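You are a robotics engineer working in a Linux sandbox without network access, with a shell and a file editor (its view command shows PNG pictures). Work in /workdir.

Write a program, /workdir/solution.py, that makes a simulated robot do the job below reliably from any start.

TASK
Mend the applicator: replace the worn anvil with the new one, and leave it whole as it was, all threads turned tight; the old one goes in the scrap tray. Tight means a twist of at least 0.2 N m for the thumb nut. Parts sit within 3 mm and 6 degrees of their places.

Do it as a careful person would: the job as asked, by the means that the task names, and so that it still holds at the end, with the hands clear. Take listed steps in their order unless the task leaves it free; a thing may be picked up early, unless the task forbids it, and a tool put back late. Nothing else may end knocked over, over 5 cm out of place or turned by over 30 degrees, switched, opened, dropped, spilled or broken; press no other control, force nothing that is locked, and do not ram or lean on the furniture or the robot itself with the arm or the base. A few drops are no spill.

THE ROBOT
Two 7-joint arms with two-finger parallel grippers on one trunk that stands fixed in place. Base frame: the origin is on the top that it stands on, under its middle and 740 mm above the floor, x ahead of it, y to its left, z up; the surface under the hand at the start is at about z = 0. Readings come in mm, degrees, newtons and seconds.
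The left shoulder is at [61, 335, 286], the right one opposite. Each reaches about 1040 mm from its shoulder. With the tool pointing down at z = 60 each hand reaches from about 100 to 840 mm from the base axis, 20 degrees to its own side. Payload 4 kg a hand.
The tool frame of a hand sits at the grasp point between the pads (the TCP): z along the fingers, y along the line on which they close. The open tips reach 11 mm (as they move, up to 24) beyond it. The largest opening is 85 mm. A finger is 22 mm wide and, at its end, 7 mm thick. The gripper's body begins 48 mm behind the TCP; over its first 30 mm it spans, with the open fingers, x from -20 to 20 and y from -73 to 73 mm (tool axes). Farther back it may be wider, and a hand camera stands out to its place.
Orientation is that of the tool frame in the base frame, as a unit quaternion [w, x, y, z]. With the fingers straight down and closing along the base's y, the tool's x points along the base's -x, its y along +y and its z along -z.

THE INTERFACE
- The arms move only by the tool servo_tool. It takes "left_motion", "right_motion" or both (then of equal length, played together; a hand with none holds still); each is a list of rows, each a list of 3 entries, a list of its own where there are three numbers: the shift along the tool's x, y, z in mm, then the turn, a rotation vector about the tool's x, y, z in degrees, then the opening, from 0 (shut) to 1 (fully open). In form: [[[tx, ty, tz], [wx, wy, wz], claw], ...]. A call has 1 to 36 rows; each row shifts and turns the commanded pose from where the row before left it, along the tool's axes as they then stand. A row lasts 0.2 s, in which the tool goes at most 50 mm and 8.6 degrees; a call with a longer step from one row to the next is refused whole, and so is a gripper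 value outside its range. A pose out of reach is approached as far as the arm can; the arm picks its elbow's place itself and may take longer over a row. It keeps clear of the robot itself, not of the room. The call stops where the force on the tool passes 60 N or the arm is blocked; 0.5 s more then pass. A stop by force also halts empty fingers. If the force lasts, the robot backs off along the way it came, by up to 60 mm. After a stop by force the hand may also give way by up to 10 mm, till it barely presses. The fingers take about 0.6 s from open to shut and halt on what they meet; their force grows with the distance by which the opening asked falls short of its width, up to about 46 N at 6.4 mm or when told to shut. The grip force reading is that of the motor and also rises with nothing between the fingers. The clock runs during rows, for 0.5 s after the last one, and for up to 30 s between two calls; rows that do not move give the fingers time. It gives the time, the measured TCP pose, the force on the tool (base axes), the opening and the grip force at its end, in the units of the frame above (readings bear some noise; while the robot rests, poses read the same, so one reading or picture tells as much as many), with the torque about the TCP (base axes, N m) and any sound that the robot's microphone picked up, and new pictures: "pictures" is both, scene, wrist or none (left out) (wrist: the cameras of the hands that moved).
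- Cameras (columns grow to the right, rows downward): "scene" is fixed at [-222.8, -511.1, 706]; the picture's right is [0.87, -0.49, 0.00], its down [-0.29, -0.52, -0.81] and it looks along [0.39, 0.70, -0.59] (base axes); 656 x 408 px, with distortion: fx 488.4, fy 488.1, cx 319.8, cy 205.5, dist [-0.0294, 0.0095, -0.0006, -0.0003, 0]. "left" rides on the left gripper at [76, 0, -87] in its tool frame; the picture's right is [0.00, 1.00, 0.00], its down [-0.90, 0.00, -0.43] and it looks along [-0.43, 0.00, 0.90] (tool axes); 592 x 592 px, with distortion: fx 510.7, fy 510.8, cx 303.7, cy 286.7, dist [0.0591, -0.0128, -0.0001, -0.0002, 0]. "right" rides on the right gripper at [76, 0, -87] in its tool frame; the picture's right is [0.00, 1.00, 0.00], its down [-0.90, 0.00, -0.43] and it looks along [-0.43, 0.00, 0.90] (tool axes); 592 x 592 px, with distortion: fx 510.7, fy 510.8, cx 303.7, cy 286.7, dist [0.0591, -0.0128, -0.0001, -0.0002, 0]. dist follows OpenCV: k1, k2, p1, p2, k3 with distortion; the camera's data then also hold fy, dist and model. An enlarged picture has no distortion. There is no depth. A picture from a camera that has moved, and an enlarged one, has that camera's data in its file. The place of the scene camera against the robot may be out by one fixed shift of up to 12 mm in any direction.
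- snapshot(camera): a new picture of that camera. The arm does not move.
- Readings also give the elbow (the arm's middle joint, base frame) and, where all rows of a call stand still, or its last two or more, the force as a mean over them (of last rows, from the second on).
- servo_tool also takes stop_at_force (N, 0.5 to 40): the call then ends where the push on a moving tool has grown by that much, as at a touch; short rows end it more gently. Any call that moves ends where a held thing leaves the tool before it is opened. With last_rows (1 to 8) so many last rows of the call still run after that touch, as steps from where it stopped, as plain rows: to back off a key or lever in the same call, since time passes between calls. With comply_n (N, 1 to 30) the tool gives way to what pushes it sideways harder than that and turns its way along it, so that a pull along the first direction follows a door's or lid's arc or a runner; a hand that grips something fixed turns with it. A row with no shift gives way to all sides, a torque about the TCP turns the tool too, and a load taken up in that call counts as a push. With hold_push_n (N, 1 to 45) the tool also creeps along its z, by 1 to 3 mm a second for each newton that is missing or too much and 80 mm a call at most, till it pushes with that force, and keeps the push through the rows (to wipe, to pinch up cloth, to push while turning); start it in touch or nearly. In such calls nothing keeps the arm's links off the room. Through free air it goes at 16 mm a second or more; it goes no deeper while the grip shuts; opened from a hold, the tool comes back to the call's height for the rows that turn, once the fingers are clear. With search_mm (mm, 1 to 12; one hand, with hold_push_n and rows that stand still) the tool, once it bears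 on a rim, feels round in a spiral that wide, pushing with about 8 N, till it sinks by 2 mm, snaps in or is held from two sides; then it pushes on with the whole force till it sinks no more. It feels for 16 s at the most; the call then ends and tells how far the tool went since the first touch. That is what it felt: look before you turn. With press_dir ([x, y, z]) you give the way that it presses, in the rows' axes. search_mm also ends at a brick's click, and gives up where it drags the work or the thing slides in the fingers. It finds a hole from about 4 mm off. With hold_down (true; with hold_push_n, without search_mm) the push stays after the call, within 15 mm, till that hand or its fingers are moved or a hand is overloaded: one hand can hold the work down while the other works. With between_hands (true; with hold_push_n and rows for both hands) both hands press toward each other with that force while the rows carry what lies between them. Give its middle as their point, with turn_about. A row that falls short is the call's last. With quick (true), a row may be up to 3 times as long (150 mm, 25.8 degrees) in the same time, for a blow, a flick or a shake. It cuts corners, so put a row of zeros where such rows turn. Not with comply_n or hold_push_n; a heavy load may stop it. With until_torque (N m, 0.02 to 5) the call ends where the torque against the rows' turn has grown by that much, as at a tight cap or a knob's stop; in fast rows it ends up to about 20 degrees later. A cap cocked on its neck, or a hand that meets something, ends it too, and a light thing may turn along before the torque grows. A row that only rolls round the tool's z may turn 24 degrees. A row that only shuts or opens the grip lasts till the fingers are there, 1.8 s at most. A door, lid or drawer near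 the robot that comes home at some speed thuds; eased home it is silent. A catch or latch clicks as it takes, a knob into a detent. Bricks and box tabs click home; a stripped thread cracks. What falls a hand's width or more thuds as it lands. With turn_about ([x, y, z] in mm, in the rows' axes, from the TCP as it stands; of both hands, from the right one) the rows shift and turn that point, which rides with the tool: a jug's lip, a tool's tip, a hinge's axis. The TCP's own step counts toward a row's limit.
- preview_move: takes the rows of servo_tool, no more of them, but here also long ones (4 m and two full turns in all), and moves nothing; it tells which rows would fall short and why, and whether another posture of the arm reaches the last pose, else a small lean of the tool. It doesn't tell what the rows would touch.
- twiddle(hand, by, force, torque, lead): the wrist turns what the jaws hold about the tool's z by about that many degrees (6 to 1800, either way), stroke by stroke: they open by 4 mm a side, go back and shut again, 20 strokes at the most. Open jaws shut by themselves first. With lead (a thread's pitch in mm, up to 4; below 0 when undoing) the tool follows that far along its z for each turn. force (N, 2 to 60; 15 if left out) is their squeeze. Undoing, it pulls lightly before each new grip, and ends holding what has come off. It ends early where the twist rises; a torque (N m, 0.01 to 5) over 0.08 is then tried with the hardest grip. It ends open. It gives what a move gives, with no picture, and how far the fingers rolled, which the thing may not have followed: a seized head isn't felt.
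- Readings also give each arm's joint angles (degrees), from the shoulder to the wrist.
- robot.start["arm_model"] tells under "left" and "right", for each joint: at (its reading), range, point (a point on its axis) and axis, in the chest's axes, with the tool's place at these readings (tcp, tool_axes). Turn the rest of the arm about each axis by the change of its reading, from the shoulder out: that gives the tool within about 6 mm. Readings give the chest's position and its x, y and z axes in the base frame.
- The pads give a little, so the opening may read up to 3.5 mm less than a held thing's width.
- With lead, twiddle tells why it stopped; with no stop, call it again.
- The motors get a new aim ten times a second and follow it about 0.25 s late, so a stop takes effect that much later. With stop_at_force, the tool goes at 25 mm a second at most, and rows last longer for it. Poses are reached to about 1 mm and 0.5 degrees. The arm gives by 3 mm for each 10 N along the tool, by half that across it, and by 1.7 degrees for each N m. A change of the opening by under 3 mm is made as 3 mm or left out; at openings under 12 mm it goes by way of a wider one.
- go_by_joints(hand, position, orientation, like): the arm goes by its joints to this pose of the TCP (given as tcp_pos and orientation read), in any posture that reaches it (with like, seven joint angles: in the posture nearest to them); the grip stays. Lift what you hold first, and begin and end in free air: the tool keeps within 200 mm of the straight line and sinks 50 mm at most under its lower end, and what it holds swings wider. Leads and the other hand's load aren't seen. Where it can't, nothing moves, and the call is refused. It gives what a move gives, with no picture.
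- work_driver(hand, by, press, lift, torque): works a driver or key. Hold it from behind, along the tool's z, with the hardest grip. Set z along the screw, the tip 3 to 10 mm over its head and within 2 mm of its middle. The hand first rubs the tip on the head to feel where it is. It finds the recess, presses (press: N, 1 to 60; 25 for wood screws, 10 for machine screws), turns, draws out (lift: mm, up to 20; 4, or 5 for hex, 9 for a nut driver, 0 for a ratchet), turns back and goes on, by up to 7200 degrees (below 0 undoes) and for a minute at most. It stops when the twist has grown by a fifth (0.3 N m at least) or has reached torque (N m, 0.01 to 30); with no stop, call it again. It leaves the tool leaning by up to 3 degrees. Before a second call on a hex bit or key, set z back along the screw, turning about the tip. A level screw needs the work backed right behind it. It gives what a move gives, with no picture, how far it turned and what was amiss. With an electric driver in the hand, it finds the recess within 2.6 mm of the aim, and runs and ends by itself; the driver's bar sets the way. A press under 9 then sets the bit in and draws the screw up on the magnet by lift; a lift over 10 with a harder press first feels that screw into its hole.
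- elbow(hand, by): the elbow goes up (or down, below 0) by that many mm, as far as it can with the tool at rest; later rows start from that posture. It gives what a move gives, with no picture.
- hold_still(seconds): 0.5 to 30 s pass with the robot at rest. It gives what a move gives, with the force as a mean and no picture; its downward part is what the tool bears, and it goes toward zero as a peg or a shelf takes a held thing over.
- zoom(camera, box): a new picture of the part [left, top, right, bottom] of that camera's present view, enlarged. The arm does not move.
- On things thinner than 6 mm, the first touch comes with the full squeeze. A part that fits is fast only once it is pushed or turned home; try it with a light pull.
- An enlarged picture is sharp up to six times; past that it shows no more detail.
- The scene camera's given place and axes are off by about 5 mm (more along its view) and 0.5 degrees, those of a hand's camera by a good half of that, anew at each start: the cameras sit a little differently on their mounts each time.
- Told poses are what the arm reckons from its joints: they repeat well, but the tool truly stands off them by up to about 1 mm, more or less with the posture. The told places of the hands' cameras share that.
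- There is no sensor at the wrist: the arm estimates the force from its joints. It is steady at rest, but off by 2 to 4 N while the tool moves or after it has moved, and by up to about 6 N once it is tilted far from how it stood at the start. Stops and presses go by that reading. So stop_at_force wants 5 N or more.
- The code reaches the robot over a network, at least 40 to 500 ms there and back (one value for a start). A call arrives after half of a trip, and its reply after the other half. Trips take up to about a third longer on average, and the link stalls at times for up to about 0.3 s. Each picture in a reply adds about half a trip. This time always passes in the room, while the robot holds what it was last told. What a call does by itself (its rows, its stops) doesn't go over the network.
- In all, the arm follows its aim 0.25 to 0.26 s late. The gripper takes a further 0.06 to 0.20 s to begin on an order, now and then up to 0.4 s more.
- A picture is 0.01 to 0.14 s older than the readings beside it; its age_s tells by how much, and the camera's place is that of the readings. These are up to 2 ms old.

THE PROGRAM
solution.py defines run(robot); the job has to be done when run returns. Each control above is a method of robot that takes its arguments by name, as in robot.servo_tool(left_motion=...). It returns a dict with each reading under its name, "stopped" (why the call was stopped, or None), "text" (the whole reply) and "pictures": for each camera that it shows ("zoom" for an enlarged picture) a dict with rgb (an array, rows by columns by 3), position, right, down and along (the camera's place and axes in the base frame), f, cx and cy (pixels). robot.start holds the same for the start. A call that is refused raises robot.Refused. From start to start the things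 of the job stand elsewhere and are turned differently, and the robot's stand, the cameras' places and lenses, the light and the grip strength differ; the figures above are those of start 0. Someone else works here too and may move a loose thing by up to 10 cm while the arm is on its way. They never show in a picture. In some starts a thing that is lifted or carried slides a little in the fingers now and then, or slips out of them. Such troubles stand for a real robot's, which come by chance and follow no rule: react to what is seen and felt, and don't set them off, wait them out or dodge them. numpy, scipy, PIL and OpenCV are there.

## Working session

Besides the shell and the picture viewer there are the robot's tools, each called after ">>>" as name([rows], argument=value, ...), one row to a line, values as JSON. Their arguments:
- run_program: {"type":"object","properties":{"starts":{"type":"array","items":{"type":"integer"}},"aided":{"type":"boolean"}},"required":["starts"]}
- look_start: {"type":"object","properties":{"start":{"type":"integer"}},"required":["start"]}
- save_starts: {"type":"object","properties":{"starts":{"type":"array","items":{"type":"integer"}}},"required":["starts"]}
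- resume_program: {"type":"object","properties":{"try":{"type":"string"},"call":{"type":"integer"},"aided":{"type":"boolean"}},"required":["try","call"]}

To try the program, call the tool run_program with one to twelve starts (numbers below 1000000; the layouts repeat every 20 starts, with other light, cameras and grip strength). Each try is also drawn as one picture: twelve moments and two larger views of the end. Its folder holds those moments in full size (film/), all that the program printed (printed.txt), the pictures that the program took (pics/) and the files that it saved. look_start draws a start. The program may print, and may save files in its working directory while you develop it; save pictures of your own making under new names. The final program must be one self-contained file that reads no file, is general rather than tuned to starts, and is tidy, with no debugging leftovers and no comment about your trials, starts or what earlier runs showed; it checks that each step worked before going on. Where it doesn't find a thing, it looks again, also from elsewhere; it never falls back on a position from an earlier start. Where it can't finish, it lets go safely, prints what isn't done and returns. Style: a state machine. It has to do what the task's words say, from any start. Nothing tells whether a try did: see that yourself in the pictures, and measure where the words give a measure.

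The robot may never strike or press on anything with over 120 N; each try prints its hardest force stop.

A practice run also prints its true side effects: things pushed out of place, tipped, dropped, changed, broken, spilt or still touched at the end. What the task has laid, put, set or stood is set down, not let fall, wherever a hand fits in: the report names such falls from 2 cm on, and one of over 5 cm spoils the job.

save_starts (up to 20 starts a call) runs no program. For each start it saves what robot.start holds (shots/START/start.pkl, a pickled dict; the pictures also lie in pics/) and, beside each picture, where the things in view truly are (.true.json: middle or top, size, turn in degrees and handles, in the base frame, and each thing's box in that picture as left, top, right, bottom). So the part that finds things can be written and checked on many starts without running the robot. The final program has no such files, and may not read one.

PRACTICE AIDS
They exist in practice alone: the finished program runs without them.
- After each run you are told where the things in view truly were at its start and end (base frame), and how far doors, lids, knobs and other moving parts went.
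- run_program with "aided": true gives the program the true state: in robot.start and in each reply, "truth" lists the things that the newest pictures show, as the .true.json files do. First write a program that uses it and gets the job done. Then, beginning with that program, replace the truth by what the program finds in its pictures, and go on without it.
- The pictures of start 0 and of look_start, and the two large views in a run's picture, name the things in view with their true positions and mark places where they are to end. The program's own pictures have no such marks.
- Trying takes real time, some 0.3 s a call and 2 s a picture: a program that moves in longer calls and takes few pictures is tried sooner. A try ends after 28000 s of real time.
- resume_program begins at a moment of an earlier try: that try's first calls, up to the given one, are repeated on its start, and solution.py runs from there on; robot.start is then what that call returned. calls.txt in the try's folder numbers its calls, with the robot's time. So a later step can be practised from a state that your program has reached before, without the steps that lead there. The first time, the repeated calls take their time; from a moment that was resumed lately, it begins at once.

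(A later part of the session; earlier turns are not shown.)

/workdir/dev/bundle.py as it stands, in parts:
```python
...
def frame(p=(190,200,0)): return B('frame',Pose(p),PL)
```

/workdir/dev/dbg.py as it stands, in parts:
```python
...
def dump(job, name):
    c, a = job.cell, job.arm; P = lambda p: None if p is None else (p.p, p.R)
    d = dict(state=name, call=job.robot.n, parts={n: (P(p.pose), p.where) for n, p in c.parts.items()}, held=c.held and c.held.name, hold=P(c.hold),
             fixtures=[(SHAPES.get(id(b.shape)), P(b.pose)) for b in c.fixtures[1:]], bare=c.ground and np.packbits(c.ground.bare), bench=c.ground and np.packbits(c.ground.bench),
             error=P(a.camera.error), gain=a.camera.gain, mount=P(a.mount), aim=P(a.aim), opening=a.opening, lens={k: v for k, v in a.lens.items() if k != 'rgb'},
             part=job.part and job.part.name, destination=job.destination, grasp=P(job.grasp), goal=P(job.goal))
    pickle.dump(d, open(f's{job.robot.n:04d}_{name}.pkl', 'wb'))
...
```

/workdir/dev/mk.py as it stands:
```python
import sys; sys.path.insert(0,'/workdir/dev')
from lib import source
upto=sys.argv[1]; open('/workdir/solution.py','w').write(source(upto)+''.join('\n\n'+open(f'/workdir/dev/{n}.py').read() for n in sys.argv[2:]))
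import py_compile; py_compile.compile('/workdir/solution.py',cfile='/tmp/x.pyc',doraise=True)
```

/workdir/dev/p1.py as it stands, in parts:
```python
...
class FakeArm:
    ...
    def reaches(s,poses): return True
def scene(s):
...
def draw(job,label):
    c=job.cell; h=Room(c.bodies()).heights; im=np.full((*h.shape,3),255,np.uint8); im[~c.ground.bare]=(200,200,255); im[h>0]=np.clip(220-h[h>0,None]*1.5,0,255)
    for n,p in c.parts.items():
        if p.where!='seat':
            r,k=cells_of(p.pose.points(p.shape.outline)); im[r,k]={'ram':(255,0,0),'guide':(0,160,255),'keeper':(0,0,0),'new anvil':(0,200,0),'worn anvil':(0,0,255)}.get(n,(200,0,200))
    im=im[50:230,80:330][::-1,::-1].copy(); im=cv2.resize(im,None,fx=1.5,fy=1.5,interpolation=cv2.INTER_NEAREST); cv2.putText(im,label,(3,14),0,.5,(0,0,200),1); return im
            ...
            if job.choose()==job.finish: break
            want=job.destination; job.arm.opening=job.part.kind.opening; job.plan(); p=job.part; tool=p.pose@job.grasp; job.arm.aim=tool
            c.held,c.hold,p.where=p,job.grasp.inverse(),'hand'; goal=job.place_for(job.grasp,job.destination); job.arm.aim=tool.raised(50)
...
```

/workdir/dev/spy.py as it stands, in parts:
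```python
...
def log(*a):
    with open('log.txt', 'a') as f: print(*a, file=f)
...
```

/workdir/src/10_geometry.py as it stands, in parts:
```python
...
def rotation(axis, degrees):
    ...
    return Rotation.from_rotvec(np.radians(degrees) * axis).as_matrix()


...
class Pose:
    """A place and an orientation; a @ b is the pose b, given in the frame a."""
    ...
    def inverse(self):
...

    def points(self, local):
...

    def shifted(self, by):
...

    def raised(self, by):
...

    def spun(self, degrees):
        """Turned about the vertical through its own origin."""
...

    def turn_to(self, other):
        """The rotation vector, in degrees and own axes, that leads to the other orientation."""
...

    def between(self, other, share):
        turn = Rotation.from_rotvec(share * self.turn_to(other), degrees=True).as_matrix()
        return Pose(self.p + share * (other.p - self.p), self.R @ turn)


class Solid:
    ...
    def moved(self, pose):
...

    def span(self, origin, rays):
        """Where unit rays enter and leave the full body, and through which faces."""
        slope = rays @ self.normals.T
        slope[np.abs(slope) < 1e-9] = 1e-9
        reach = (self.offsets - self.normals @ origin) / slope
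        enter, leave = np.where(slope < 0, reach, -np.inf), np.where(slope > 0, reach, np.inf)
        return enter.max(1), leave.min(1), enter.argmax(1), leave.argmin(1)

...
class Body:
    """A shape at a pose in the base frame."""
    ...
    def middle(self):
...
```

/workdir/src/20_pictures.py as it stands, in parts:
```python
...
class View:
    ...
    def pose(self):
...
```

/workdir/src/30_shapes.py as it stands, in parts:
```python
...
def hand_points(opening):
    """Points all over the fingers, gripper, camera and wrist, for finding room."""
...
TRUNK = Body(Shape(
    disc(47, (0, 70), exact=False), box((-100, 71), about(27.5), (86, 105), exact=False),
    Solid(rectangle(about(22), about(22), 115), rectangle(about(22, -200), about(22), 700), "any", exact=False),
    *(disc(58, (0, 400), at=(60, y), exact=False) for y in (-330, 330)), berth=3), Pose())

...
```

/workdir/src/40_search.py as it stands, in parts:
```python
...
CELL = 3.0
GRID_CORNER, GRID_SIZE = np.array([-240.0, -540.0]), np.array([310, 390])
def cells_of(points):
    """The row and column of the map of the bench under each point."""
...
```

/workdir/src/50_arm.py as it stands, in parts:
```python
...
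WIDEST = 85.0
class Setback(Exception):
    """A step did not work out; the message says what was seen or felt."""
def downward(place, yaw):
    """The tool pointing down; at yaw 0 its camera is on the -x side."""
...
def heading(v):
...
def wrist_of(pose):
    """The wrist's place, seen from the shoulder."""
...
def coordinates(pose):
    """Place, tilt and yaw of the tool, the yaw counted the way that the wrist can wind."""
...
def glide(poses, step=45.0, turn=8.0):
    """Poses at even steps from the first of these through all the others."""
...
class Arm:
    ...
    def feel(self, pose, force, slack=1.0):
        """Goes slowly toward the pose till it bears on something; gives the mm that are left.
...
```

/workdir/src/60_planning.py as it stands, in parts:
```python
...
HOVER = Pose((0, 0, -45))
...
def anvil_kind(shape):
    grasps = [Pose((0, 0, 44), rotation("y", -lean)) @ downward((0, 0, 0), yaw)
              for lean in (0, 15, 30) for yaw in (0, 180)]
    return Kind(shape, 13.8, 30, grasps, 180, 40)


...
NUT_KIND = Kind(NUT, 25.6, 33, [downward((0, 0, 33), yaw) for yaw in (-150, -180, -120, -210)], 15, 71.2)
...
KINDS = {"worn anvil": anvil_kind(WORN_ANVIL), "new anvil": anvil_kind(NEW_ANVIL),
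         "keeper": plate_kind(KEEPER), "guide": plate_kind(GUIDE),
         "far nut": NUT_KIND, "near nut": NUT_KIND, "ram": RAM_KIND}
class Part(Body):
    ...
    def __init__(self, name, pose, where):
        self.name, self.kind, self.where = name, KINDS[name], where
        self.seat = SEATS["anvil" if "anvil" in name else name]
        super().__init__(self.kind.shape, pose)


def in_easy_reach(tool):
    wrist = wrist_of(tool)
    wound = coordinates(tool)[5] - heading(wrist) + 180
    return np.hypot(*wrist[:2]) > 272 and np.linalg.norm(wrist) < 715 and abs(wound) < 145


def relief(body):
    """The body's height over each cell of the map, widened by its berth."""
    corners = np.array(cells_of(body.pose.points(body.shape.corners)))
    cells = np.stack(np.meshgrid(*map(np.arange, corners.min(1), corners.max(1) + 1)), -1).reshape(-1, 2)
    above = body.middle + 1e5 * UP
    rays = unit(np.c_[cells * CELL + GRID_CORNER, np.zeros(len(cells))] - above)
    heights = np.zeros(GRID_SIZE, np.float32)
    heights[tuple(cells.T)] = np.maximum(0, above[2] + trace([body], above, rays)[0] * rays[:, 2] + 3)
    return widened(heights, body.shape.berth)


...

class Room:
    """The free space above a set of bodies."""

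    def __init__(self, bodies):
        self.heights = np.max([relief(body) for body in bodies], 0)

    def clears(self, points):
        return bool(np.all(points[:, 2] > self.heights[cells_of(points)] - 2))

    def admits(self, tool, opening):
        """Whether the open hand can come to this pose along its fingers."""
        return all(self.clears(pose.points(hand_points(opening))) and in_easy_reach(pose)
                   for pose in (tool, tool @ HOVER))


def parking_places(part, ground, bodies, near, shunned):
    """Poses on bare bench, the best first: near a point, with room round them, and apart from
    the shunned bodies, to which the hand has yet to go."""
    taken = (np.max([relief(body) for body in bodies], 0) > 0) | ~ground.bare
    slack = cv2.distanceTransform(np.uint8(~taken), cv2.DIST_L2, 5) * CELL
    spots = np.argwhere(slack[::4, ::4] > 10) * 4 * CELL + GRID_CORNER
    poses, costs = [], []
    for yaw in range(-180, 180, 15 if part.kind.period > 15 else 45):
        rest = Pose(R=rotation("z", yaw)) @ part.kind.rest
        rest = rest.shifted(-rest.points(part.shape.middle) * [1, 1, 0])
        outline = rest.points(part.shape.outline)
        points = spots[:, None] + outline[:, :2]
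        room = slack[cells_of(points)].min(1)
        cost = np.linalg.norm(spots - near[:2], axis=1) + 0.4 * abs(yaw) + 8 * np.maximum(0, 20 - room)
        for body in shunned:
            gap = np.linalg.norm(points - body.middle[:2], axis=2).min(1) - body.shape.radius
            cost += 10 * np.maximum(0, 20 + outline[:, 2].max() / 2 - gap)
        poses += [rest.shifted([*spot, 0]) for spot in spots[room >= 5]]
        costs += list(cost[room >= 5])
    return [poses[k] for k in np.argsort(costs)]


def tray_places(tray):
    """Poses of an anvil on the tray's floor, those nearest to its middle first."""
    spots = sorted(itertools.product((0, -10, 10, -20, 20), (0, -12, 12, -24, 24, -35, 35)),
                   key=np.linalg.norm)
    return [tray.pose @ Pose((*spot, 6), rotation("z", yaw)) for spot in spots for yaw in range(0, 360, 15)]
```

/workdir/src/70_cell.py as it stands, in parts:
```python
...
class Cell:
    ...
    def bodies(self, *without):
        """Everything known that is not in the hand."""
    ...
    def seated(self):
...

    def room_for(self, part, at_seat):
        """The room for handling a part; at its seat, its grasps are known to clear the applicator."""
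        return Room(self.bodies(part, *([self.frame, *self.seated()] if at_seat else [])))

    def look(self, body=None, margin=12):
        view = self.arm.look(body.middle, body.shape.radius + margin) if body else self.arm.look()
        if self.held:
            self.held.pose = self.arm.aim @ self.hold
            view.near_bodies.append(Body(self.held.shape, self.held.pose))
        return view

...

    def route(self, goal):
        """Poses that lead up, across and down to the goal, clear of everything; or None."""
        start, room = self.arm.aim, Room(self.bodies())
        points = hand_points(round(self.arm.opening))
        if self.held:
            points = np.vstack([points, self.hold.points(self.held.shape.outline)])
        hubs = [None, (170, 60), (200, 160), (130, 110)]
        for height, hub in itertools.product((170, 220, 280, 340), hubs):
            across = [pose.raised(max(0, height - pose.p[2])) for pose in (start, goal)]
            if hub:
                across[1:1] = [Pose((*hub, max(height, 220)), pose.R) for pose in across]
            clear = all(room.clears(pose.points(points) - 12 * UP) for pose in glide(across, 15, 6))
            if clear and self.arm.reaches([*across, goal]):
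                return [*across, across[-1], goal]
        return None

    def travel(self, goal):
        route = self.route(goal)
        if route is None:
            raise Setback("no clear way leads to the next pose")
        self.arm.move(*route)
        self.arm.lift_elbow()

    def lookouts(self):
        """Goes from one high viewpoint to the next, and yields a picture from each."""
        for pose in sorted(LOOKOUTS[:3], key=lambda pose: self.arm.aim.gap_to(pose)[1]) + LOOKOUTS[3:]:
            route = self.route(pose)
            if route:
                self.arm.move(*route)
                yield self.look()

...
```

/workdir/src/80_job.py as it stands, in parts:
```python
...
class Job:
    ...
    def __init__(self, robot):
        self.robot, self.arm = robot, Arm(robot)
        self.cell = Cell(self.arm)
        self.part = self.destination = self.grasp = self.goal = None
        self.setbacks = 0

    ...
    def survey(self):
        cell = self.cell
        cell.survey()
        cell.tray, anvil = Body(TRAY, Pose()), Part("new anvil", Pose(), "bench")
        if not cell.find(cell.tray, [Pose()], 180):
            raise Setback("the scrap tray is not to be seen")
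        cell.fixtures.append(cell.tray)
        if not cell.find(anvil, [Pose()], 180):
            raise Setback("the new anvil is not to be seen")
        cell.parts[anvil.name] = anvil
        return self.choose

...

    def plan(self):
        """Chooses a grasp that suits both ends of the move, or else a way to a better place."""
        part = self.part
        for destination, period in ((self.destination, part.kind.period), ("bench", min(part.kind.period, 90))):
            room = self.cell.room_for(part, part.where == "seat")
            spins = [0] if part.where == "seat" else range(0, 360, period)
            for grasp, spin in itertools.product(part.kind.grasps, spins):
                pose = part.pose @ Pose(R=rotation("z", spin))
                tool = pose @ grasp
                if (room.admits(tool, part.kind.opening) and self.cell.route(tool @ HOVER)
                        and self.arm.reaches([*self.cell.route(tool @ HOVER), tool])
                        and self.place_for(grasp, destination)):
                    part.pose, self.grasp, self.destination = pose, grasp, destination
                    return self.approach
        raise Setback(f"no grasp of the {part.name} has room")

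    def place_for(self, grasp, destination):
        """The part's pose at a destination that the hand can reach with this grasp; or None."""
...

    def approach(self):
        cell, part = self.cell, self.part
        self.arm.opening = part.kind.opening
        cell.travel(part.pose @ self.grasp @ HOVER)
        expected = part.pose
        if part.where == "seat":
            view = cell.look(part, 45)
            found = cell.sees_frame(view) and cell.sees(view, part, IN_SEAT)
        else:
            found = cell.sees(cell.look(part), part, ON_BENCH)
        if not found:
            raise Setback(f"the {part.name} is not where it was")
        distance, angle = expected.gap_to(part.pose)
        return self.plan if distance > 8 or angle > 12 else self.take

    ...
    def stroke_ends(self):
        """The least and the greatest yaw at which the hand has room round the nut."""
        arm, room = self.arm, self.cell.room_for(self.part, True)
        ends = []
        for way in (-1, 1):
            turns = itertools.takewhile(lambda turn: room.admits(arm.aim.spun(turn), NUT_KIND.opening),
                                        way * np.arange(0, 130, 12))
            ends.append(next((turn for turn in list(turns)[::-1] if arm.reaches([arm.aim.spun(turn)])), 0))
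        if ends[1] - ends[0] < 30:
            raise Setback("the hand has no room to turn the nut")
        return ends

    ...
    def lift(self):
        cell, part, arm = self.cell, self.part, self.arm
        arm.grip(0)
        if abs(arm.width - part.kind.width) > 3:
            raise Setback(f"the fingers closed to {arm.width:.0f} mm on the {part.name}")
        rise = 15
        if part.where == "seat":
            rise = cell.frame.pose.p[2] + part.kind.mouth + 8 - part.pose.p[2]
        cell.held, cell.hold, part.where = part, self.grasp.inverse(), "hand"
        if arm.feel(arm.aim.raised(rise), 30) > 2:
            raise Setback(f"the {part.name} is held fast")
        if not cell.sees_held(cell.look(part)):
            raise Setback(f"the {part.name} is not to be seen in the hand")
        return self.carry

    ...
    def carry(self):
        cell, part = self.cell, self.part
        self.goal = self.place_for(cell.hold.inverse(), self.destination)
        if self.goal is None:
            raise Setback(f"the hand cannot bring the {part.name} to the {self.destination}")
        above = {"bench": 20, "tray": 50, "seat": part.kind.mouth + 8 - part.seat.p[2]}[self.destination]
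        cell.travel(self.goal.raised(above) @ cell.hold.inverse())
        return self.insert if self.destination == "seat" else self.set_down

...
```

```bash
cd /workdir && sed -i 's/disc(58, (0, 400), at=(60, y)/disc(50, (0, 400), at=(60, y)/' src/30_shapes.py && cd dev && python - <<'EOF'
from p1 import *
job=scene(37); c=job.cell; p=c.parts['new anvil']
R={n:Room([b]) for n,b in (('trunk',TRUNK),('frame',c.frame),('tray',c.tray),('ram',c.parts['ram']))}
for spin in (0,180,90,270):
  for lean in (0,10,-10,20,-20,30,-30,40,-40):
    tool=p.pose@Pose(R=rotation('z',spin))@Pose((0,0,49),rotation('y',-lean))@downward((0,0,0),0); w=wrist_of(tool); o=[]
    for n,r in R.items():
        for T in (tool,tool@HOVER):
            H=hand_points(30); P=T.points(H); d=r.heights[cells_of(P)]-2-P[:,2]
            if d.max()>0: o.append(f'{n}:{(d>0).sum()} {d.max():.0f} at {np.round(H[d.argmax()])}'); break
    print(spin,lean,'r %.0f wind %.0f'%(np.hypot(*w[:2]),coordinates(tool)[5]-heading(w)+180),o)
EOF
```

```text
0 0 r 341 wind -38 ['trunk:19 75 at [ -9. -31.  18.]']
0 10 r 385 wind -33 ['trunk:18 78 at [-11. -22.  24.]']
0 -10 r 300 wind -44 ['trunk:21 76 at [ -9. -31.  18.]']
0 20 r 430 wind -29 ['trunk:18 77 at [ -6. -22.  24.]', 'frame:3 17 at [100. -48. -72.]', 'ram:4 37 at [100. -48. -72.]']
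0 -20 r 265 wind -52 ['trunk:23 72 at [ -9. -31.  12.]']
0 30 r 473 wind -26 ['trunk:17 75 at [ -6. -22.  24.]', 'frame:4 38 at [100. -48. -72.]', 'ram:6 58 at [100. -48. -72.]']
0 -30 r 238 wind -61 ['trunk:39 63 at [ -9. -31.   2.]']
0 40 r 514 wind -24 ['trunk:16 76 at [  9. -31.  18.]', 'frame:6 59 at [100. -48. -72.]', 'ram:7 80 at [100. -48. -72.]']
0 -40 r 220 wind -71 ['trunk:59 64 at [ -9. -31.   2.]']
180 0 r 341 wind 142 ['trunk:21 75 at [ 9. 31. 18.]']
180 10 r 300 wind 136 ['trunk:23 76 at [ 9. 31. 18.]']
180 -10 r 385 wind 147 ['trunk:21 78 at [11. 22. 24.]']
180 20 r 265 wind 128 ['trunk:31 72 at [ 9. 31. 12.]']
180 -20 r 430 wind 151 ['trunk:18 77 at [ 6. 22. 24.]']
180 30 r 238 wind 119 ['trunk:46 88 at [ 55.  48. -72.]']
180 -30 r 473 wind 154 ['trunk:17 75 at [ 6. 22. 24.]']
180 40 r 220 wind 109 ['trunk:65 112 at [ 55.  48. -72.]']
180 -40 r 514 wind 156 ['trunk:16 76 at [-9. 31. 18.]']
90 0 r 341 wind 52 ['trunk:22 75 at [  9. -31.  18.]']
90 10 r 376 wind 46 ['trunk:23 76 at [  9. -31.  18.]']
90 -10 r 311 wind 60 ['trunk:23 78 at [ 11. -22.  24.]']
90 20 r 414 wind 41 ['trunk:31 72 at [  9. -31.  12.]']
90 -20 r 289 wind 69 ['trunk:21 77 at [  6. -22.  24.]']
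90 30 r 453 wind 37 ['trunk:40 63 at [  9. -31.   2.]']
90 -30 r 275 wind 79 ['trunk:19 75 at [  6. -22.  24.]']
90 40 r 489 wind 34 ['trunk:52 64 at [  9. -31.   2.]']
90 -40 r 270 wind 88 ['trunk:20 76 at [ -9. -31.  18.]']
270 0 r 341 wind -128 ['trunk:22 75 at [-9. 31. 18.]']
270 10 r 311 wind -120 ['trunk:22 78 at [-11.  22.  24.]']
270 -10 r 376 wind -134 ['trunk:22 76 at [-9. 31. 18.]']
270 20 r 289 wind -111 ['trunk:21 77 at [-6. 22. 24.]']
270 -20 r 414 wind -139 ['trunk:27 72 at [-9. 31. 12.]']
270 30 r 275 wind -101 ['trunk:19 75 at [-6. 22. 24.]']
270 -30 r 453 wind -143 ['trunk:38 63 at [-9. 31.  2.]']
270 40 r 270 wind -92 ['trunk:20 76 at [ 9. 31. 18.]', 'tray:2 1 at [100.  48. -72.]']
270 -40 r 489 wind -146 ['trunk:50 64 at [-9. 31.  2.]']
```

```bash
cd /workdir && python - <<'EOF'
p='src/10_geometry.py'; s=open(p).read()
s=s.replace('''    def span(self, origin, rays):''','''    def distance(self, points):
        """How far each point is outside, at the least. Holes count as open at the top."""
        outside = np.max(points @ self.normals.T - self.offsets, 1)
        for hole in self.holes:
            walls = np.delete(points @ hole.normals.T - hole.offsets, -2, 1)
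            outside = np.maximum(outside, -walls.max(1))
        return outside

    def span(self, origin, rays):''')
s=s.replace('''
    def between(self, other, share):
        turn = Rotation.from_rotvec(share * self.turn_to(other), degrees=True).as_matrix()
        return Pose(self.p + share * (other.p - self.p), self.R @ turn)
''','')
open(p,'w').write(s)

p='src/60_planning.py'; s=open(p).read()
s=s.replace('''    grasps = [Pose((0, 0, 44), rotation("y", -lean)) @ downward((0, 0, 0), yaw)
              for lean in (0, 15, 30) for yaw in (0, 180)]''','''    grasps = [Pose((0, 0, 29), rotation("y", -lean)) @ downward((0, 0, 16), yaw)
              for lean in (0, 15, 30, 22) for yaw in (0, 180)]''')
s=s.replace("abs(wound) < 145","abs(wound) < 158")
old=s[s.index('def relief(body):'):s.index('def tray_places')]
new='''class Room:
    """The free space among some bodies, above the bench."""

    def __init__(self, bodies):
        self.solids = [solid.moved(body.pose) for body in bodies for solid in body.shape.solids]
        self.berths = np.array([body.shape.berth for body in bodies for _ in body.shape.solids])
        self.bounds = np.array([(s.corners.min(0), s.corners.max(0)) for s in self.solids])

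    def clears(self, poses, points, spare=0.0):
        """Whether points that ride with the tool keep their distance at each of its poses."""
        for pose in poses:
            placed = pose.points(points)
            gaps = np.maximum(self.bounds[:, 0] - placed.max(0), placed.min(0) - self.bounds[:, 1])
            near = np.flatnonzero(gaps.max(1) < self.berths + spare)
            if placed[:, 2].min() < 0 or any(
                    self.solids[k].distance(placed).min() < self.berths[k] + spare for k in near):
                return False
        return True

    def admits(self, tool, opening):
        """Whether the open hand can come down to this pose, the last part along its fingers."""
        hover = tool @ HOVER
        return in_easy_reach(tool) and self.clears(
            [*glide([tool, hover], 16), hover.raised(25), hover.raised(50)], hand_points(opening))

    def footprints(self):
        """The cells of the map that have something on them or over them."""
        taken = np.zeros(GRID_SIZE, np.uint8)
        for solid in self.solids:
            cv2.fillConvexPoly(taken, cv2.convexHull(np.int32(cells_of(solid.corners)[::-1]).T.copy()), 1)
        return taken > 0


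def parking_places(part, free, near, shunned):
    """Poses on the free cells of the map, the best first: near a point, with room round them,
    and apart from the shunned bodies, to which the hand has yet to go."""
    slack = cv2.distanceTransform(np.uint8(free), cv2.DIST_L2, 5) * CELL
    spots = np.argwhere(slack[::4, ::4] > 15) * 4 * CELL + GRID_CORNER
    places = []
    for yaw in range(-180, 180, 15 if part.kind.period > 15 else 45):
        rest = Pose(R=rotation("z", yaw)) @ part.kind.rest
        rest = rest.shifted(-rest.points(part.shape.middle) * [1, 1, 0])
        outline = rest.points(part.shape.outline)
        points = spots[:, None] + outline[:, :2]
        room = slack[cells_of(points)].min(1)
        cost = np.linalg.norm(spots - near[:2], axis=1) + 0.4 * abs(yaw) + 8 * np.maximum(0, 25 - room)
        for body in shunned:
            gap = np.linalg.norm(points - body.middle[:2], axis=2).min(1) - body.shape.radius
            cost += 10 * np.maximum(0, 20 + outline[:, 2].max() / 2 - gap)
        places += [(cost[k], rest, spots[k]) for k in np.flatnonzero(room >= 10)]
    return (rest.shifted([*spot, 0]) for _, rest, spot in sorted(places, key=lambda place: place[0]))


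'''
s=s.replace(old,new); open(p,'w').write(s)

p='src/70_cell.py'; s=open(p).read()
old=s[s.index('    def room_for('):s.index('    def look(self')]
new='''    def room_for(self, part, at_seat):
        """The room for handling a part. At its seat its grasps are known to clear the applicator,
        and the new anvil is not handled till the frame is bare."""
        ignored = self.seated() if at_seat or part.name == "new anvil" else []
        return Room(self.bodies(part, *ignored, self.frame if at_seat else None))

'''
s=s.replace(old,new)
old=s[s.index('    def route('):s.index('    def travel(')]
new='''    def route(self, goal, then=(), load=None):
        """Poses that lead up, across and down to the goal, clear of everything; or None.

        The arm must be able to go on through `then`. `load` is points that ride with the tool.
        """
        room, hand = Room(self.bodies()), hand_points(round(self.arm.opening))
        if self.held:
            load = self.hold.points(self.held.shape.outline)
        previews = 0
        for height, hub in itertools.product((170, 220, 280, 340), (None, (170, 60), (200, 160))):
            across = [pose.raised(max(0, height - pose.p[2])) for pose in (self.arm.aim, goal)]
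            if hub:
                across[1:1] = [Pose((*hub, max(height, 220)), pose.R) for pose in across]
            path = glide(across, 15, 6)
            if room.clears(path, hand, 8) and (load is None or room.clears(path, load, 12)):
                if self.arm.reaches([*across, goal, *then]):
                    return [*across, across[-1], goal]
                previews += 1
                if previews == 3:
                    break
        return None

'''
s=s.replace(old,new)
s=s.replace('''    def lookouts(self):''','''    def place_for(self, part, grasp, destination):
        """The part's pose at a destination to which this grasp can bring it; or None."""
        room, opening = self.room_for(part, destination == "seat"), part.kind.opening
        if destination == "seat":
            places = [self.frame.pose @ part.seat]
        elif destination == "tray":
            places = tray_places(self.tray)
        else:
            anvil, free = self.parts["new anvil"], self.ground.bare & ~Room(self.bodies(part)).footprints()
            places = parking_places(part, free, self.frame.pose.p, {self.tray, anvil} - {part})
        fitting = (place for place in places if room.admits(place @ grasp, opening)
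                   and room.clears([place.raised(z) @ grasp for z in (25, 50, 75)], hand_points(opening))
                   and (destination != "bench" or self.leaves_way_to_anvil(part, place)))
        load = grasp.inverse().points(part.shape.outline)
        for place in itertools.islice(fitting, 0, 120, 12):
            tool = place @ grasp
            if self.route(tool.raised(40), [tool, tool @ HOVER], load):
                return place
        return None

    def leaves_way_to_anvil(self, part, place):
        anvil = self.parts["new anvil"]
        return (part is anvil or anvil.where != "bench"
                or Room([Body(part.shape, place)]).admits(anvil.pose @ anvil.grasp, WIDEST / 2))

    def plan(self, part, destination):
        """Sets the part's grasp for a move, and gives its destination: the one asked for, or the
        bench if no grasp suits both ends and it has to be taken anew from a better place."""
        room = self.room_for(part, part.where == "seat")
        for goal, period in ((destination, part.kind.period), ("bench", part.kind.grip_period)):
            spins = [0] if part.where == "seat" else range(0, 360, period)
            for grasp, spin in itertools.product(part.kind.grasps, spins):
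                if spin % part.kind.period:
                    grasp, spin = Pose(R=rotation("z", spin)) @ grasp, 0
                pose = part.pose @ Pose(R=rotation("z", spin))
                tool = pose @ grasp
                if (room.admits(tool, part.kind.opening) and self.route(tool @ HOVER, [tool])
                        and self.place_for(part, grasp, goal)):
                    part.pose, part.grasp = pose, grasp
                    return goal
        raise Setback(f"no grasp of the {part.name} has room")

    def lookouts(self):''')
s=s.replace("part.kind.grip_period","min(part.kind.period, 90) if 'anvil' in part.name else part.kind.period")
open(p,'w').write(s)

p='src/60_planning.py'; s=open(p).read()
s=s.replace("self.name, self.kind, self.where = name, KINDS[name], where","self.name, self.kind, self.where, self.grasp = name, KINDS[name], where, None")
open(p,'w').write(s)

p='src/80_job.py'; s=open(p).read()
old=s[s.index('    def plan(self):'):s.index('    def approach(')]
new='''    def plan(self):
        self.arm.opening = self.part.kind.opening
        self.destination = self.cell.plan(self.part, self.destination)
        return self.approach

'''
s=s.replace(old,new).replace("self.grasp = self.goal","self.goal").replace("self.grasp","part.grasp")
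s=s.replace("        self.arm.opening = part.kind.opening\n        cell.travel","        cell.travel")
s=s.replace("self.place_for(cell.hold.inverse(), self.destination)","cell.place_for(part, cell.hold.inverse(), self.destination)")
s=s.replace('''        cell.parts[anvil.name] = anvil
''','''        cell.parts[anvil.name], self.arm.opening = anvil, anvil.kind.opening
        cell.plan(anvil, "seat")
''')
s=s.replace('''        rise = 15
        if part.where == "seat":
            rise = cell.frame.pose.p[2] + part.kind.mouth + 8 - part.pose.p[2]
''','''        free = arm.aim @ HOVER
        if part.where == "seat":
            free = arm.aim.raised(cell.frame.pose.p[2] + part.kind.mouth + 8 - part.pose.p[2])
''').replace("arm.feel(arm.aim.raised(rise), 30)","arm.feel(free, 30)")
open(p,'w').write(s)

p='dev/p1.py'; s=open(p).read()
s=s.replace("job.grasp","p.grasp").replace("goal=job.place_for(p.grasp,job.destination); job.arm.aim=tool.raised(50)","job.arm.aim=tool.raised(50); goal=c.place_for(p,p.grasp,job.destination)")
s=s.replace("    try:\n        for k","    try:\n        job.arm.opening=30; job.part=c.parts['new anvil']; c.plan(job.part,'seat')\n        for k")
s=s.replace("h=Room(c.bodies()).heights;","h=Room(c.bodies()).footprints()*40.;")
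open(p,'w').write(s)
p='dev/dbg.py'; s=open(p).read()
s=s.replace("(P(p.pose), p.where)","(P(p.pose), p.where, P(p.grasp))").replace(" grasp=P(job.grasp),","")
open(p,'w').write(s)
EOF
export OMP_NUM_THREADS=1; (python dev/p1.py 20 21 22 23 24 25 26 27 28 29 & python dev/p1.py 30 31 32 33 34 35 36 37 38 39; wait) 2>&1 | sort -n
```

```text
0 5s wor>tray lean0 y-0>-270; new>seat lean15 y-158>-0
1 5s wor>tray lean0 y-0>-270; new>seat lean0 y-112>-0
2 4s wor>tray lean0 y-0>-270; new>seat lean0 y-180>-0
3 4s wor>tray lean15 y0>-120; new>seat lean0 y-194>-0
4 6s wor>tray lean0 y-0>-270; new>seat lean0 y-172>-0
5 5s wor>tray lean0 y-0>-270; new>seat lean15 y21>-0
6 4s wor>tray lean15 y0>-120; new>bench lean0 y-163>60; new>seat lean15 y-30>0
7 5s wor>tray lean30 y0>-150; new>seat lean0 y-199>0
8 3s wor>tray lean0 y-0>-270; new>seat lean0 y14>-0
9 5s wor>tray lean0 y-0>-270; new>seat lean0 y47>-0
10 5s wor>tray lean15 y0>-120; new>seat lean0 y-131>-0
11 4s wor>tray lean15 y0>-150; new>seat lean0 y-159>0
12 5s wor>tray lean0 y-0>-270; new>seat lean0 y21>-0
13 5s wor>tray lean15 y0>-120; new>seat lean0 y-197>-0
14 3s wor>tray lean0 y-0>-270; new>seat lean15 y63>-0
15 5s wor>tray lean15 y0>-150; new>seat lean0 y9>0
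16 4s wor>tray lean15 y0>-150; new>bench lean0 y-171>-270; new>seat lean0 y0>0
17 4s wor>tray lean15 y0>-120; new>seat lean30 y46>-180
18 3s wor>tray lean0 y-0>-270; new>seat lean0 y-102>-0
19 3s wor>tray lean0 y-0>-270; new>seat lean0 y14>-0
```

```bash
cd /workdir && python - <<'EOF'
p='src/60_planning.py'; s=open(p).read()
s=s.replace('''def in_easy_reach(tool):
    wrist = wrist_of(tool)
    wound = coordinates(tool)[5] - heading(wrist) + 180
    return np.hypot(*wrist[:2]) > 272 and np.linalg.norm(wrist) < 715 and abs(wound) < 158
''','''def in_easy_reach(tool, winding=158):
    """Whether the arm is neither folded nor stretched, nor its wrist wound by more than so much."""
    wrist = wrist_of(tool)
    return (np.hypot(*wrist[:2]) > 272 and np.linalg.norm(wrist) < 715
            and abs(coordinates(tool)[5] - heading(wrist) + 180) < winding)
''')
open(p,'w').write(s)
p='src/70_cell.py'; s=open(p).read()
s=s.replace('''        fitting = (place for place in places if room.admits(place @ grasp, opening)
''','''        fitting = (place for place in places
                   if in_easy_reach(place @ grasp, 125) and room.admits(place @ grasp, opening)
''').replace("self.leaves_way_to_anvil(part, place))","self.leaves_way_to_anvil(part, place, room))")
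old=s[s.index('    def leaves_way_to_anvil'):s.index('    def plan(')]
new='''    def leaves_way_to_anvil(self, part, place, room):
        """Whether the new anvil can still be taken to its seat once the part stands at this place."""
        anvil = self.parts["new anvil"]
        if part is anvil:
            return any(room.admits(place @ grasp, WIDEST / 2) for grasp in anvil.kind.grasps[:2])
        return (anvil.where != "bench"
                or Room([Body(part.shape, place)]).admits(anvil.pose @ anvil.grasp, WIDEST / 2))

'''
s=s.replace(old,new); open(p,'w').write(s)
p='src/80_job.py'; s=open(p).read()
s=s.replace("lambda turn: room.admits(arm.aim.spun(turn), NUT_KIND.opening),","lambda turn: room.admits(arm.aim.spun(turn), WIDEST / 2) and in_easy_reach(arm.aim.spun(turn), 125),")
open(p,'w').write(s)
EOF
export OMP_NUM_THREADS=1; python dev/p1.py 26 36 23; python dev/mk.py 99 spy dbg
```

```text
6 5s wor>tray lean15 y0>-120; new>bench lean0 y-163>30; new>seat lean0 y-60>-0
16 5s wor>tray lean15 y0>-150; new>bench lean0 y-171>-240; new>seat lean0 y30>0
3 3s wor>tray lean15 y0>-120; new>seat lean0 y-194>-0
```

>>> run_program(starts=[1,7], aided=true)

```text
start 1: the program ran to its end; ended at 184 s after 97 calls; force stops 0; side effects: ap nut1 is still touched; picture: runs/013_start1/film.png
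truly, at the start (base frame, mm): new anvil middle [193.0, 40.0, 22.0], turned -22.0 degrees; anvil keeper middle [168.0, 200.0, 45.0], turned -90.0 degrees; terminal guide middle [168.0, 200.0, 54.0], turned -90.0 degrees; applicator ram middle [197.0, 200.0, 92.0], turned -90.0 degrees; thumb nut middle [168.0, 254.0, 68.0], turned -90.0 degrees; thumb nut middle [168.0, 146.0, 68.0], turned -90.0 degrees; worn anvil middle [168.0, 200.0, 50.0], turned -90.0 degrees; scrap tray top [170.0, -120.0, 6.0], turned -90.0 degrees; leaflet middle [449.0, 239.0, 133.0], turned -103.0 degrees; applicator frame middle [190.0, 200.0, 53.0], turned -90.0 degrees; scrap tray middle [170.0, -120.0, 20.0], turned -90.0 degrees
truly, at the end (base frame, mm): new anvil middle [193.0, 40.0, 22.0], turned -22.0 degrees; anvil keeper middle [168.0, 200.0, 45.0], turned -90.0 degrees; terminal guide middle [168.0, 200.0, 54.0], turned -90.0 degrees; applicator ram middle [24.0, 204.0, 32.0], turned -90.0 degrees; thumb nut middle [168.0, 254.0, 68.0], turned -90.0 degrees; thumb nut middle [313.0, 239.0, 31.0], turned -33.0 degrees; worn anvil middle [168.0, 200.0, 50.0], turned -90.0 degrees; scrap tray top [170.0, -120.0, 6.0], turned -90.0 degrees; applicator frame middle [190.0, 200.0, 53.0], turned -90.0 degrees; leaflet middle [449.0, 239.0, 133.0], turned -103.0 degrees; scrap tray middle [170.0, -120.0, 20.0], turned -90.0 degrees
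set_down: the near nut is not to be seen in the hand

start 7: the program ran to its end; ended at 66 s after 54 calls; force stops 0; side effects: ap ram is still touched; picture: runs/013_start7/film.png
truly, at the start (base frame, mm): new anvil middle [114.0, -35.0, 22.0], turned -109.0 degrees; anvil keeper middle [68.0, 150.0, 45.0], turned -90.0 degrees; terminal guide middle [68.0, 150.0, 54.0], turned -90.0 degrees; applicator ram middle [97.0, 150.0, 92.0], turned -90.0 degrees; thumb nut middle [68.0, 204.0, 68.0], turned -90.0 degrees; thumb nut middle [68.0, 96.0, 68.0], turned -90.0 degrees; worn anvil middle [68.0, 150.0, 50.0], turned -90.0 degrees; scrap tray top [70.0, -170.0, 6.0], turned -90.0 degrees; leaflet middle [332.0, 264.0, 133.0], turned -76.0 degrees; applicator frame middle [90.0, 150.0, 53.0], turned -90.0 degrees
truly, at the end (base frame, mm): new anvil middle [114.0, -35.0, 22.0], turned -109.0 degrees; anvil keeper middle [68.0, 150.0, 45.0], turned -90.0 degrees; terminal guide middle [68.0, 150.0, 54.0], turned -90.0 degrees; applicator ram middle [97.0, 150.0, 92.0], turned -90.0 degrees; thumb nut middle [68.0, 204.0, 68.0], turned -90.0 degrees; thumb nut middle [68.0, 96.0, 68.0], turned -90.0 degrees; worn anvil middle [68.0, 150.0, 50.0], turned -90.0 degrees; scrap tray top [70.0, -170.0, 6.0], turned -90.0 degrees; applicator frame middle [90.0, 150.0, 53.0], turned -90.0 degrees; leaflet middle [332.0, 264.0, 133.0], turned -76.0 degrees; scrap tray middle [70.0, -170.0, 20.0], turned -90.0 degrees
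lift: the fingers closed to 38 mm on the ram
```

```bash
cd /workdir && cat > dev/lg.sh <<'EOF'
#!/bin/bash
# lg.sh run [from-pattern] [n lines]
sed -E 's/stopped in row ([0-9]+) \(right hand\): /R\1 /; s/the force on the tool changed by as much as was asked/TOUCH/; s/ +/ /g; s/\[ /[/g; s/ \]/]/g; s/\{.stop_at_force.: ([0-9.]+)\}/f\1/; s/-0\.0([],])/0\1/g; s/ e \[[^]]*\]//' /workdir/runs/$1/log.txt | { if [ -n "$2" ]; then sed -n "/$2/,\$p"; else cat; fi; } | head -${3:-60} | cut -c1-${W:-190}
EOF
chmod +x dev/lg.sh; dev/lg.sh 013_start1 '' 200 | grep -v 'zoom' | awk 'NR<70 || NR>95'; dev/lg.sh 013_start7 '== take'
```

```text
== prepare None -> None (call 0, real 0)
 #1 t1 servo3 [394.7 505.8 461.6 0.2 -0.3 -0.2] F [0.5 -1.1 -1.7] Tz -0.12 w 85.2 0.0 j [4 10 42 68 -7 103 -144] 
 #2 t6 go_by0 {'position': [60, 850, 395], 'orientation': [0.0, -0.2588190451025207, 0.9659258262890682, 0.0], 'like': [-90, 30, 0, 50, 0, 100, -120]} [59.6 850. 394.9 -0.1 0.2 29.9] F [-1.1
 #3 t7 servo3 [374.4 39.7 360.9 0.1 -0.1 0.] F [0.5 -0.8 0.9] Tz -0.09 w 85.2 0.0 j [51 24 3 66 -1 90 132] 
== survey None -> None (call 3, real 9)
 #5 t10 servo10 [230.2 230.5 340.1 0. -0. 0.] F [0.8 -0.8 0.8] Tz 0.02 w 85.2 0.1 j [73 41 1 41 0 98 107] 
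 #8 t14 servo16 [209.9 49.4 340.1 -0.2 -0.3 -90.2] F [1. 0.7 0.5] Tz 0.04 w 85.2 0.0 j [82 13 17 86 -4 82 26] 
 #11 t18 servo15 [201. 171.3 339.6 -0.1 0.1 -174.8] F [1.1 -0.4 1.1] Tz 0.06 w 85.2 0.0 j [92 31 34 62 -17 92 -57] 
 fit APPLICATOR sup 0.60 moved [2.77, -0.04, -0.17] [0.06, 0.06, -0.15] -> [185.5 204.1 -0.2] yaw -0.15 tilt [0.1 -0.1]
 #13 t23 servo1 [201. 171.2 339.8 -0.1 0.1 -174.7] F [1.2 -0.3 1.1] Tz 0.06 w 26.4 0.0 j [92 31 34 62 -17 92 -57] 
 #15 t24 servo1 [201. 171.2 339.7 -0.1 0.1 -174.7] F [1.3 -0.4 0.9] Tz 0.06 w 84.7 0.1 j [92 31 34 62 -17 92 -57] 
 #17 t26 servo7 [234.6 203.2 230.9 -0. 0.1 -179.9] F [-0.2 -1.2 1.1] Tz -0.03 w 84.7 0.1 j [89 40 34 68 -22 78 -57] 
 #20 t30 servo14 [195.4 252.3 230.5 0. -0. -100.2] F [0. -1.6 0.2] Tz 0.02 w 84.7 0.0 j [83 43 15 57 -10 81 9] 
 #23 t37 servo27 [137.9 196. 231.2 0.2 -0.2 9.9] F [1.2 -1.4 -0.7] Tz -0.07 w 84.7 0.1 j [78 34 -6 74 4 72 106] 
 fit ? sup 0.81 moved [-2.4, 0.92, 0.05] [0, 0, 0] -> [199.1 173.5 340.4] yaw 5.23 tilt [-0.1 -0.1]
 fit APPLICATOR sup 0.27 moved [2.35, -3.31, 0.01] [0, 0.0, 0.27] -> [187.9 200.7 0.] yaw 0.13 tilt [0.1 -0.1]
 #26 t40 servo8 [231.1 230.4 339.3 -0.1 0.1 0.] F [0.4 -0.3 1.4] Tz 0.06 w 84.7 0.0 j [72 41 -4 41 2 98 106] 
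 #29 t45 servo16 [210.8 49.4 340.4 -0.1 0.1 -89.7] F [0.9 1.8 1.5] Tz 0.01 w 84.7 0.1 j [78 13 13 85 -3 82 25] 
 fit TRAY sup 0.44 moved [0.27, 1.38, 0.22] [-0.02, -0.01, -0.01] -> [167.9 -113.1 0.2] yaw -0.01 tilt [-0. 0.]
 agree 0.93
 #33 t47 servo5 [210.8 49.4 340.3 -0.1 0.1 -90.2] F [0.7 1.3 1.7] Tz 0.01 w 84.7 0.1 j [78 13 13 85 -3 82 25] 
 fit NEW_ANVIL sup 0.57 moved [0.41, 0.46, 0.17] [0.03, 0, -2.31] -> [192.1 41.2 0.2] yaw 67.69 tilt [-0. -0.]
 agree 0.37
== choose None -> None (call 37, real 79)
== plan ram -> bench (call 37, real 79)
 TRUE [197.0, 200.0, 92.0] 0.0 0 mine [196.4 200.5 91.3]
== approach ram -> bench (call 39, real 81)
 TRUE [197.0, 200.0, 92.0] 0.0 0 mine [196.4 200.5 91.3]
 #41 t52 servo9 [206.3 200.6 187.7 -0.1 0.2 -90.2] F [-0.5 -0.8 2.3] Tz -0.03 w 38.4 0.1 j [81 38 12 74 -8 68 21] 
 fit ? sup 0.61 moved [-0.13, -0.35, 0.55] [0.11, -0.01, -0.03] -> [189.2 200.4 -0.2] yaw -0.12 tilt [0. -0.2]
 fit RAM sup 0.58 moved [-0.02, -0.15, -0.35] [0.09, -0.03, 0.16] -> [217.3 200.2 45.5] yaw 0.04 tilt [-0. -0.3]
 agree 0.93
== take ram -> bench (call 42, real 85)
 TRUE [197.0, 200.0, 92.0] 0.0 0 mine [196.2 200. 91.5]
 #43 t54 servo3 [205.8 199.2 171.8 0.3 -0.2 -89.7] F [1.3 -0.8 1.4] Tz 0.00 w 38.4 0.0 j [81 39 11 77 -8 65 22] 
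 #44 t56 servo6 f12 [206.2 199.3 143.1 0.2 -0.2 -89.7] F [1.4 0. 1.6] Tz 0.06 w 38.4 0.1 j [82 41 12 79 -9 61 23] 
== lift ram -> bench (call 44, real 90)
 TRUE [197.0, 200.0, 92.0] 0.0 0 mine [196.2 200. 91.5]
 #45 t57 servo1 [206.1 199.2 143. 0.2 -0.2 -89.7] F [1.2 0.2 1.8] Tz 0.05 w 18.0 46.9 j [82 41 12 79 -9 61 23] 
 #46 t60 servo13 f30 [205.7 198.9 204.7 0.3 -0.2 -89.7] F [-0.3 -0.6 -3.4] Tz -0.20 w 18.0 46.9 j [81 37 12 74 -8 70 21] 
 fit RAM sup 0.59 moved [0.26, -0.53, 0.12] [-0.19, 0.48, 0.19] -> [217.6 200. 106.5] yaw 0.11 tilt [-0.4 -0.8]
 agree 0.56
== carry ram -> bench (call 47, real 102)
 TRUE [197.0, 200.0, 154.0] 0.0 0 mine [196.2 199.4 152.4]
 #50 t69 servo25 [5.4 205.3 101.3 -0.5 -31.5 -90.2] F [2.1 -0.7 -3.9] Tz 0.08 w 18.0 46.6 j [99 54 -24 75 48 79 -48] 
== set_down ram -> bench (call 50, real 118)
 TRUE [197.0, 200.0, 154.0] 0.0 0 mine [196.2 199.4 152.4]
 fit RAM sup 0.62 moved [-0.12, 0.08, 0.31] [0.25, -0.02, 0.1] -> [65.8 205. 23.4] yaw -0.47 tilt [-29.9 -0.]
 agree 0.66
 #52 t71 servo5 f8 [4.5 204.4 80.1 -0.5 -32.7 -89.6] F [1.9 -2.6 3.2] Tz 0.11 w 18.0 46.5 j [99 56 -26 75 51 79 -50] 
== release ram -> bench (call 52, real 122)
 TRUE [24.0, 206.0, 53.0] -1.0 31 mine [23.9 205.2 51.7]
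 #53 t73 servo1 [4.6 204.4 80.2 -0.5 -32.6 -89.6] F [2.3 -0.3 -0.6] Tz 0.06 w 38.4 0.0 j [99 56 -26 75 51 78 -50] 
 #54 t74 servo4 [-18.8 204.6 114.3 -0.5 -32.6 -89.6] F [1.1 -0.1 -0.6] Tz -0.11 w 38.4 0.2 j [99 56 -33 71 53 86 -51] 
 fit RAM sup 0.57 moved [-0.53, 0.18, 0.02] [0.06, -0.05, 0.06] -> [65.7 204.3 3.4] yaw 0.03 tilt [-30.4 -0.1]
 agree 0.90
== choose ram -> bench (call 55, real 127)
 TRUE [24.0, 204.0, 32.0] 0.0 32 mine [23.5 204.2 31.2]
== plan near nut -> bench (call 55, real 128)
 TRUE [168.0, 146.0, 68.0] 0.0 0 mine [167.1 146.2 68.1]
== approach near nut -> bench (call 57, real 128)
 TRUE [168.0, 146.0, 68.0] 0.0 0 mine [167.1 146.2 68.1]
 #59 t80 servo23 [167.6 145.4 134.9 0.2 0.4 -150.5] F [-0.3 0.4 1.] Tz 0.01 w 33.1 0.1 j [58 38 -30 92 21 55 -66] 
 fit ? sup 0.53 moved [-0.48, -0.15, 0.03] [0.06, -0.03, 0.17] -> [188.8 200.3 -0.2] yaw 0.05 tilt [-0. -0.2]
 fit NUT sup 0.57 moved [0.15, 0.15, 0.11] [-0.02, 0.03, 0.15] -> [167. 146.2 57.7] yaw 0.20 tilt [0. -0.2]
 agree 0.94
== take near nut -> bench (call 60, real 137)
 TRUE [168.0, 146.0, 68.0] 0.0 0 mine [167. 146.2 68.2]
 #61 t82 servo3 [167.7 146.3 118.4 -0.1 0.1 -149.8] F [0.7 -0.5 0.1] Tz 0.01 w 33.1 0.1 j [59 40 -29 93 22 54 -66] 
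 #88 t173 servo10 [169. 146.3 98.7 0.1 -0. -29.5] F [-0.2 -5.4 1.] Tz 0.03 w 25.9 18.4 j [40 65 -78 93 66 78 23] 
 #89 t174 servo2 f10 [168.6 146.5 102.8 -0.2 -0.2 -29.7] F [2.6 -1.9 2.8] Tz -0.07 w 25.9 18.5 j [40 65 -78 93 65 78 23] 
== lift near nut -> bench (call 89, real 383)
 TRUE [168.0, 146.0, 68.0] 0.0 0 mine [167. 146.1 80.5]
 #90 t175 servo1 [168.4 146.2 102.8 0.2 -0.1 -29.7] F [1. -0.9 0.6] Tz -0.10 w 25.9 44.6 j [40 65 -78 93 65 78 23] 
 #91 t176 servo2 f30 [167.9 147. 112.5 0.2 -0.1 -29.7] F [0. 0. 0.5] Tz -0.20 w 25.9 44.4 j [39 64 -79 93 64 79 23] 
 fit NUT sup 0.65 moved [0.21, -0.43, 0.84] [-0.05, -0.8, 0.02] -> [167.1 147.6 78.3] yaw 120.28 tilt [-0.8 0.]
 agree 0.96
== carry near nut -> bench (call 92, real 392)
 TRUE [167.0, 147.0, 90.0] 133.0 0 mine [166.9 147.6 88.8]
 #95 t181 servo17 [313.3 238.3 53.6 0.7 -0.5 -104.8] F [0.6 -0.3 1.6] Tz -0.09 w 25.9 45.4 j [43 70 -61 64 59 75 -22] 
 #96 t184 elbow0 {'by': 300} [312.5 238.7 53.4 0.6 -0.4 -104.8] F [0. -0.1 0.] Tz -0.07 w 25.9 44.3 j [61 56 -11 65 10 59 3] 
 TEXT right hand out of reach, approached as far as the arm can: row 1
== set_down near nut -> bench (call 96, real 409)
 TRUE [167.0, 147.0, 90.0] 133.0 0 mine [166.9 147.6 88.8]
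 fit NUT sup 0.00 moved [0.0, 0.0, 0.0] [0.0, 0.0, 0.0] -> [312. 239.2 19.8] yaw 45.18 tilt [-0.3 0.2]
 agree 0.00
!! SETBACK set_down the near nut is not to be seen in the hand
== recover near nut -> bench (call 97, real 410)
 TRUE [313.0, 240.0, 31.0] 57.0 0 mine [312. 239.2 30.3]
== take ram -> bench (call 51, real 102)
 TRUE [97.0, 150.0, 92.0] 0.0 0 mine [96.7 150.9 84.9]
 #52 t62 servo3 [106.3 150.3 164.5 0.1 0.1 -89.7] F [0.5 1. -0.4] Tz 0.06 w 37.5 0.0 j [85 31 2 92 -1 57 7] 
 #53 t64 servo6 f12 [106.1 150.8 136. 0.1 0.2 -89.7] F [-0.3 0.7 0.7] Tz 0.08 w 38.1 0.8 j [85 34 1 94 -1 52 7] 
== lift ram -> bench (call 53, real 107)
 TRUE [97.0, 150.0, 92.0] 0.0 0 mine [96.7 150.9 84.9]
 #54 t66 servo1 [106.1 150.5 135.7 0.3 -0.3 -89.7] F [0.8 0.5 -0.5] Tz 0.03 w 38.1 43.8 j [86 33 2 94 -1 52 7] 
!! SETBACK lift the fingers closed to 38 mm on the ram
== recover ram -> bench (call 54, real 113)
 TRUE [97.0, 150.0, 92.0] 0.0 0 mine [96.7 150.9 84.9]
```

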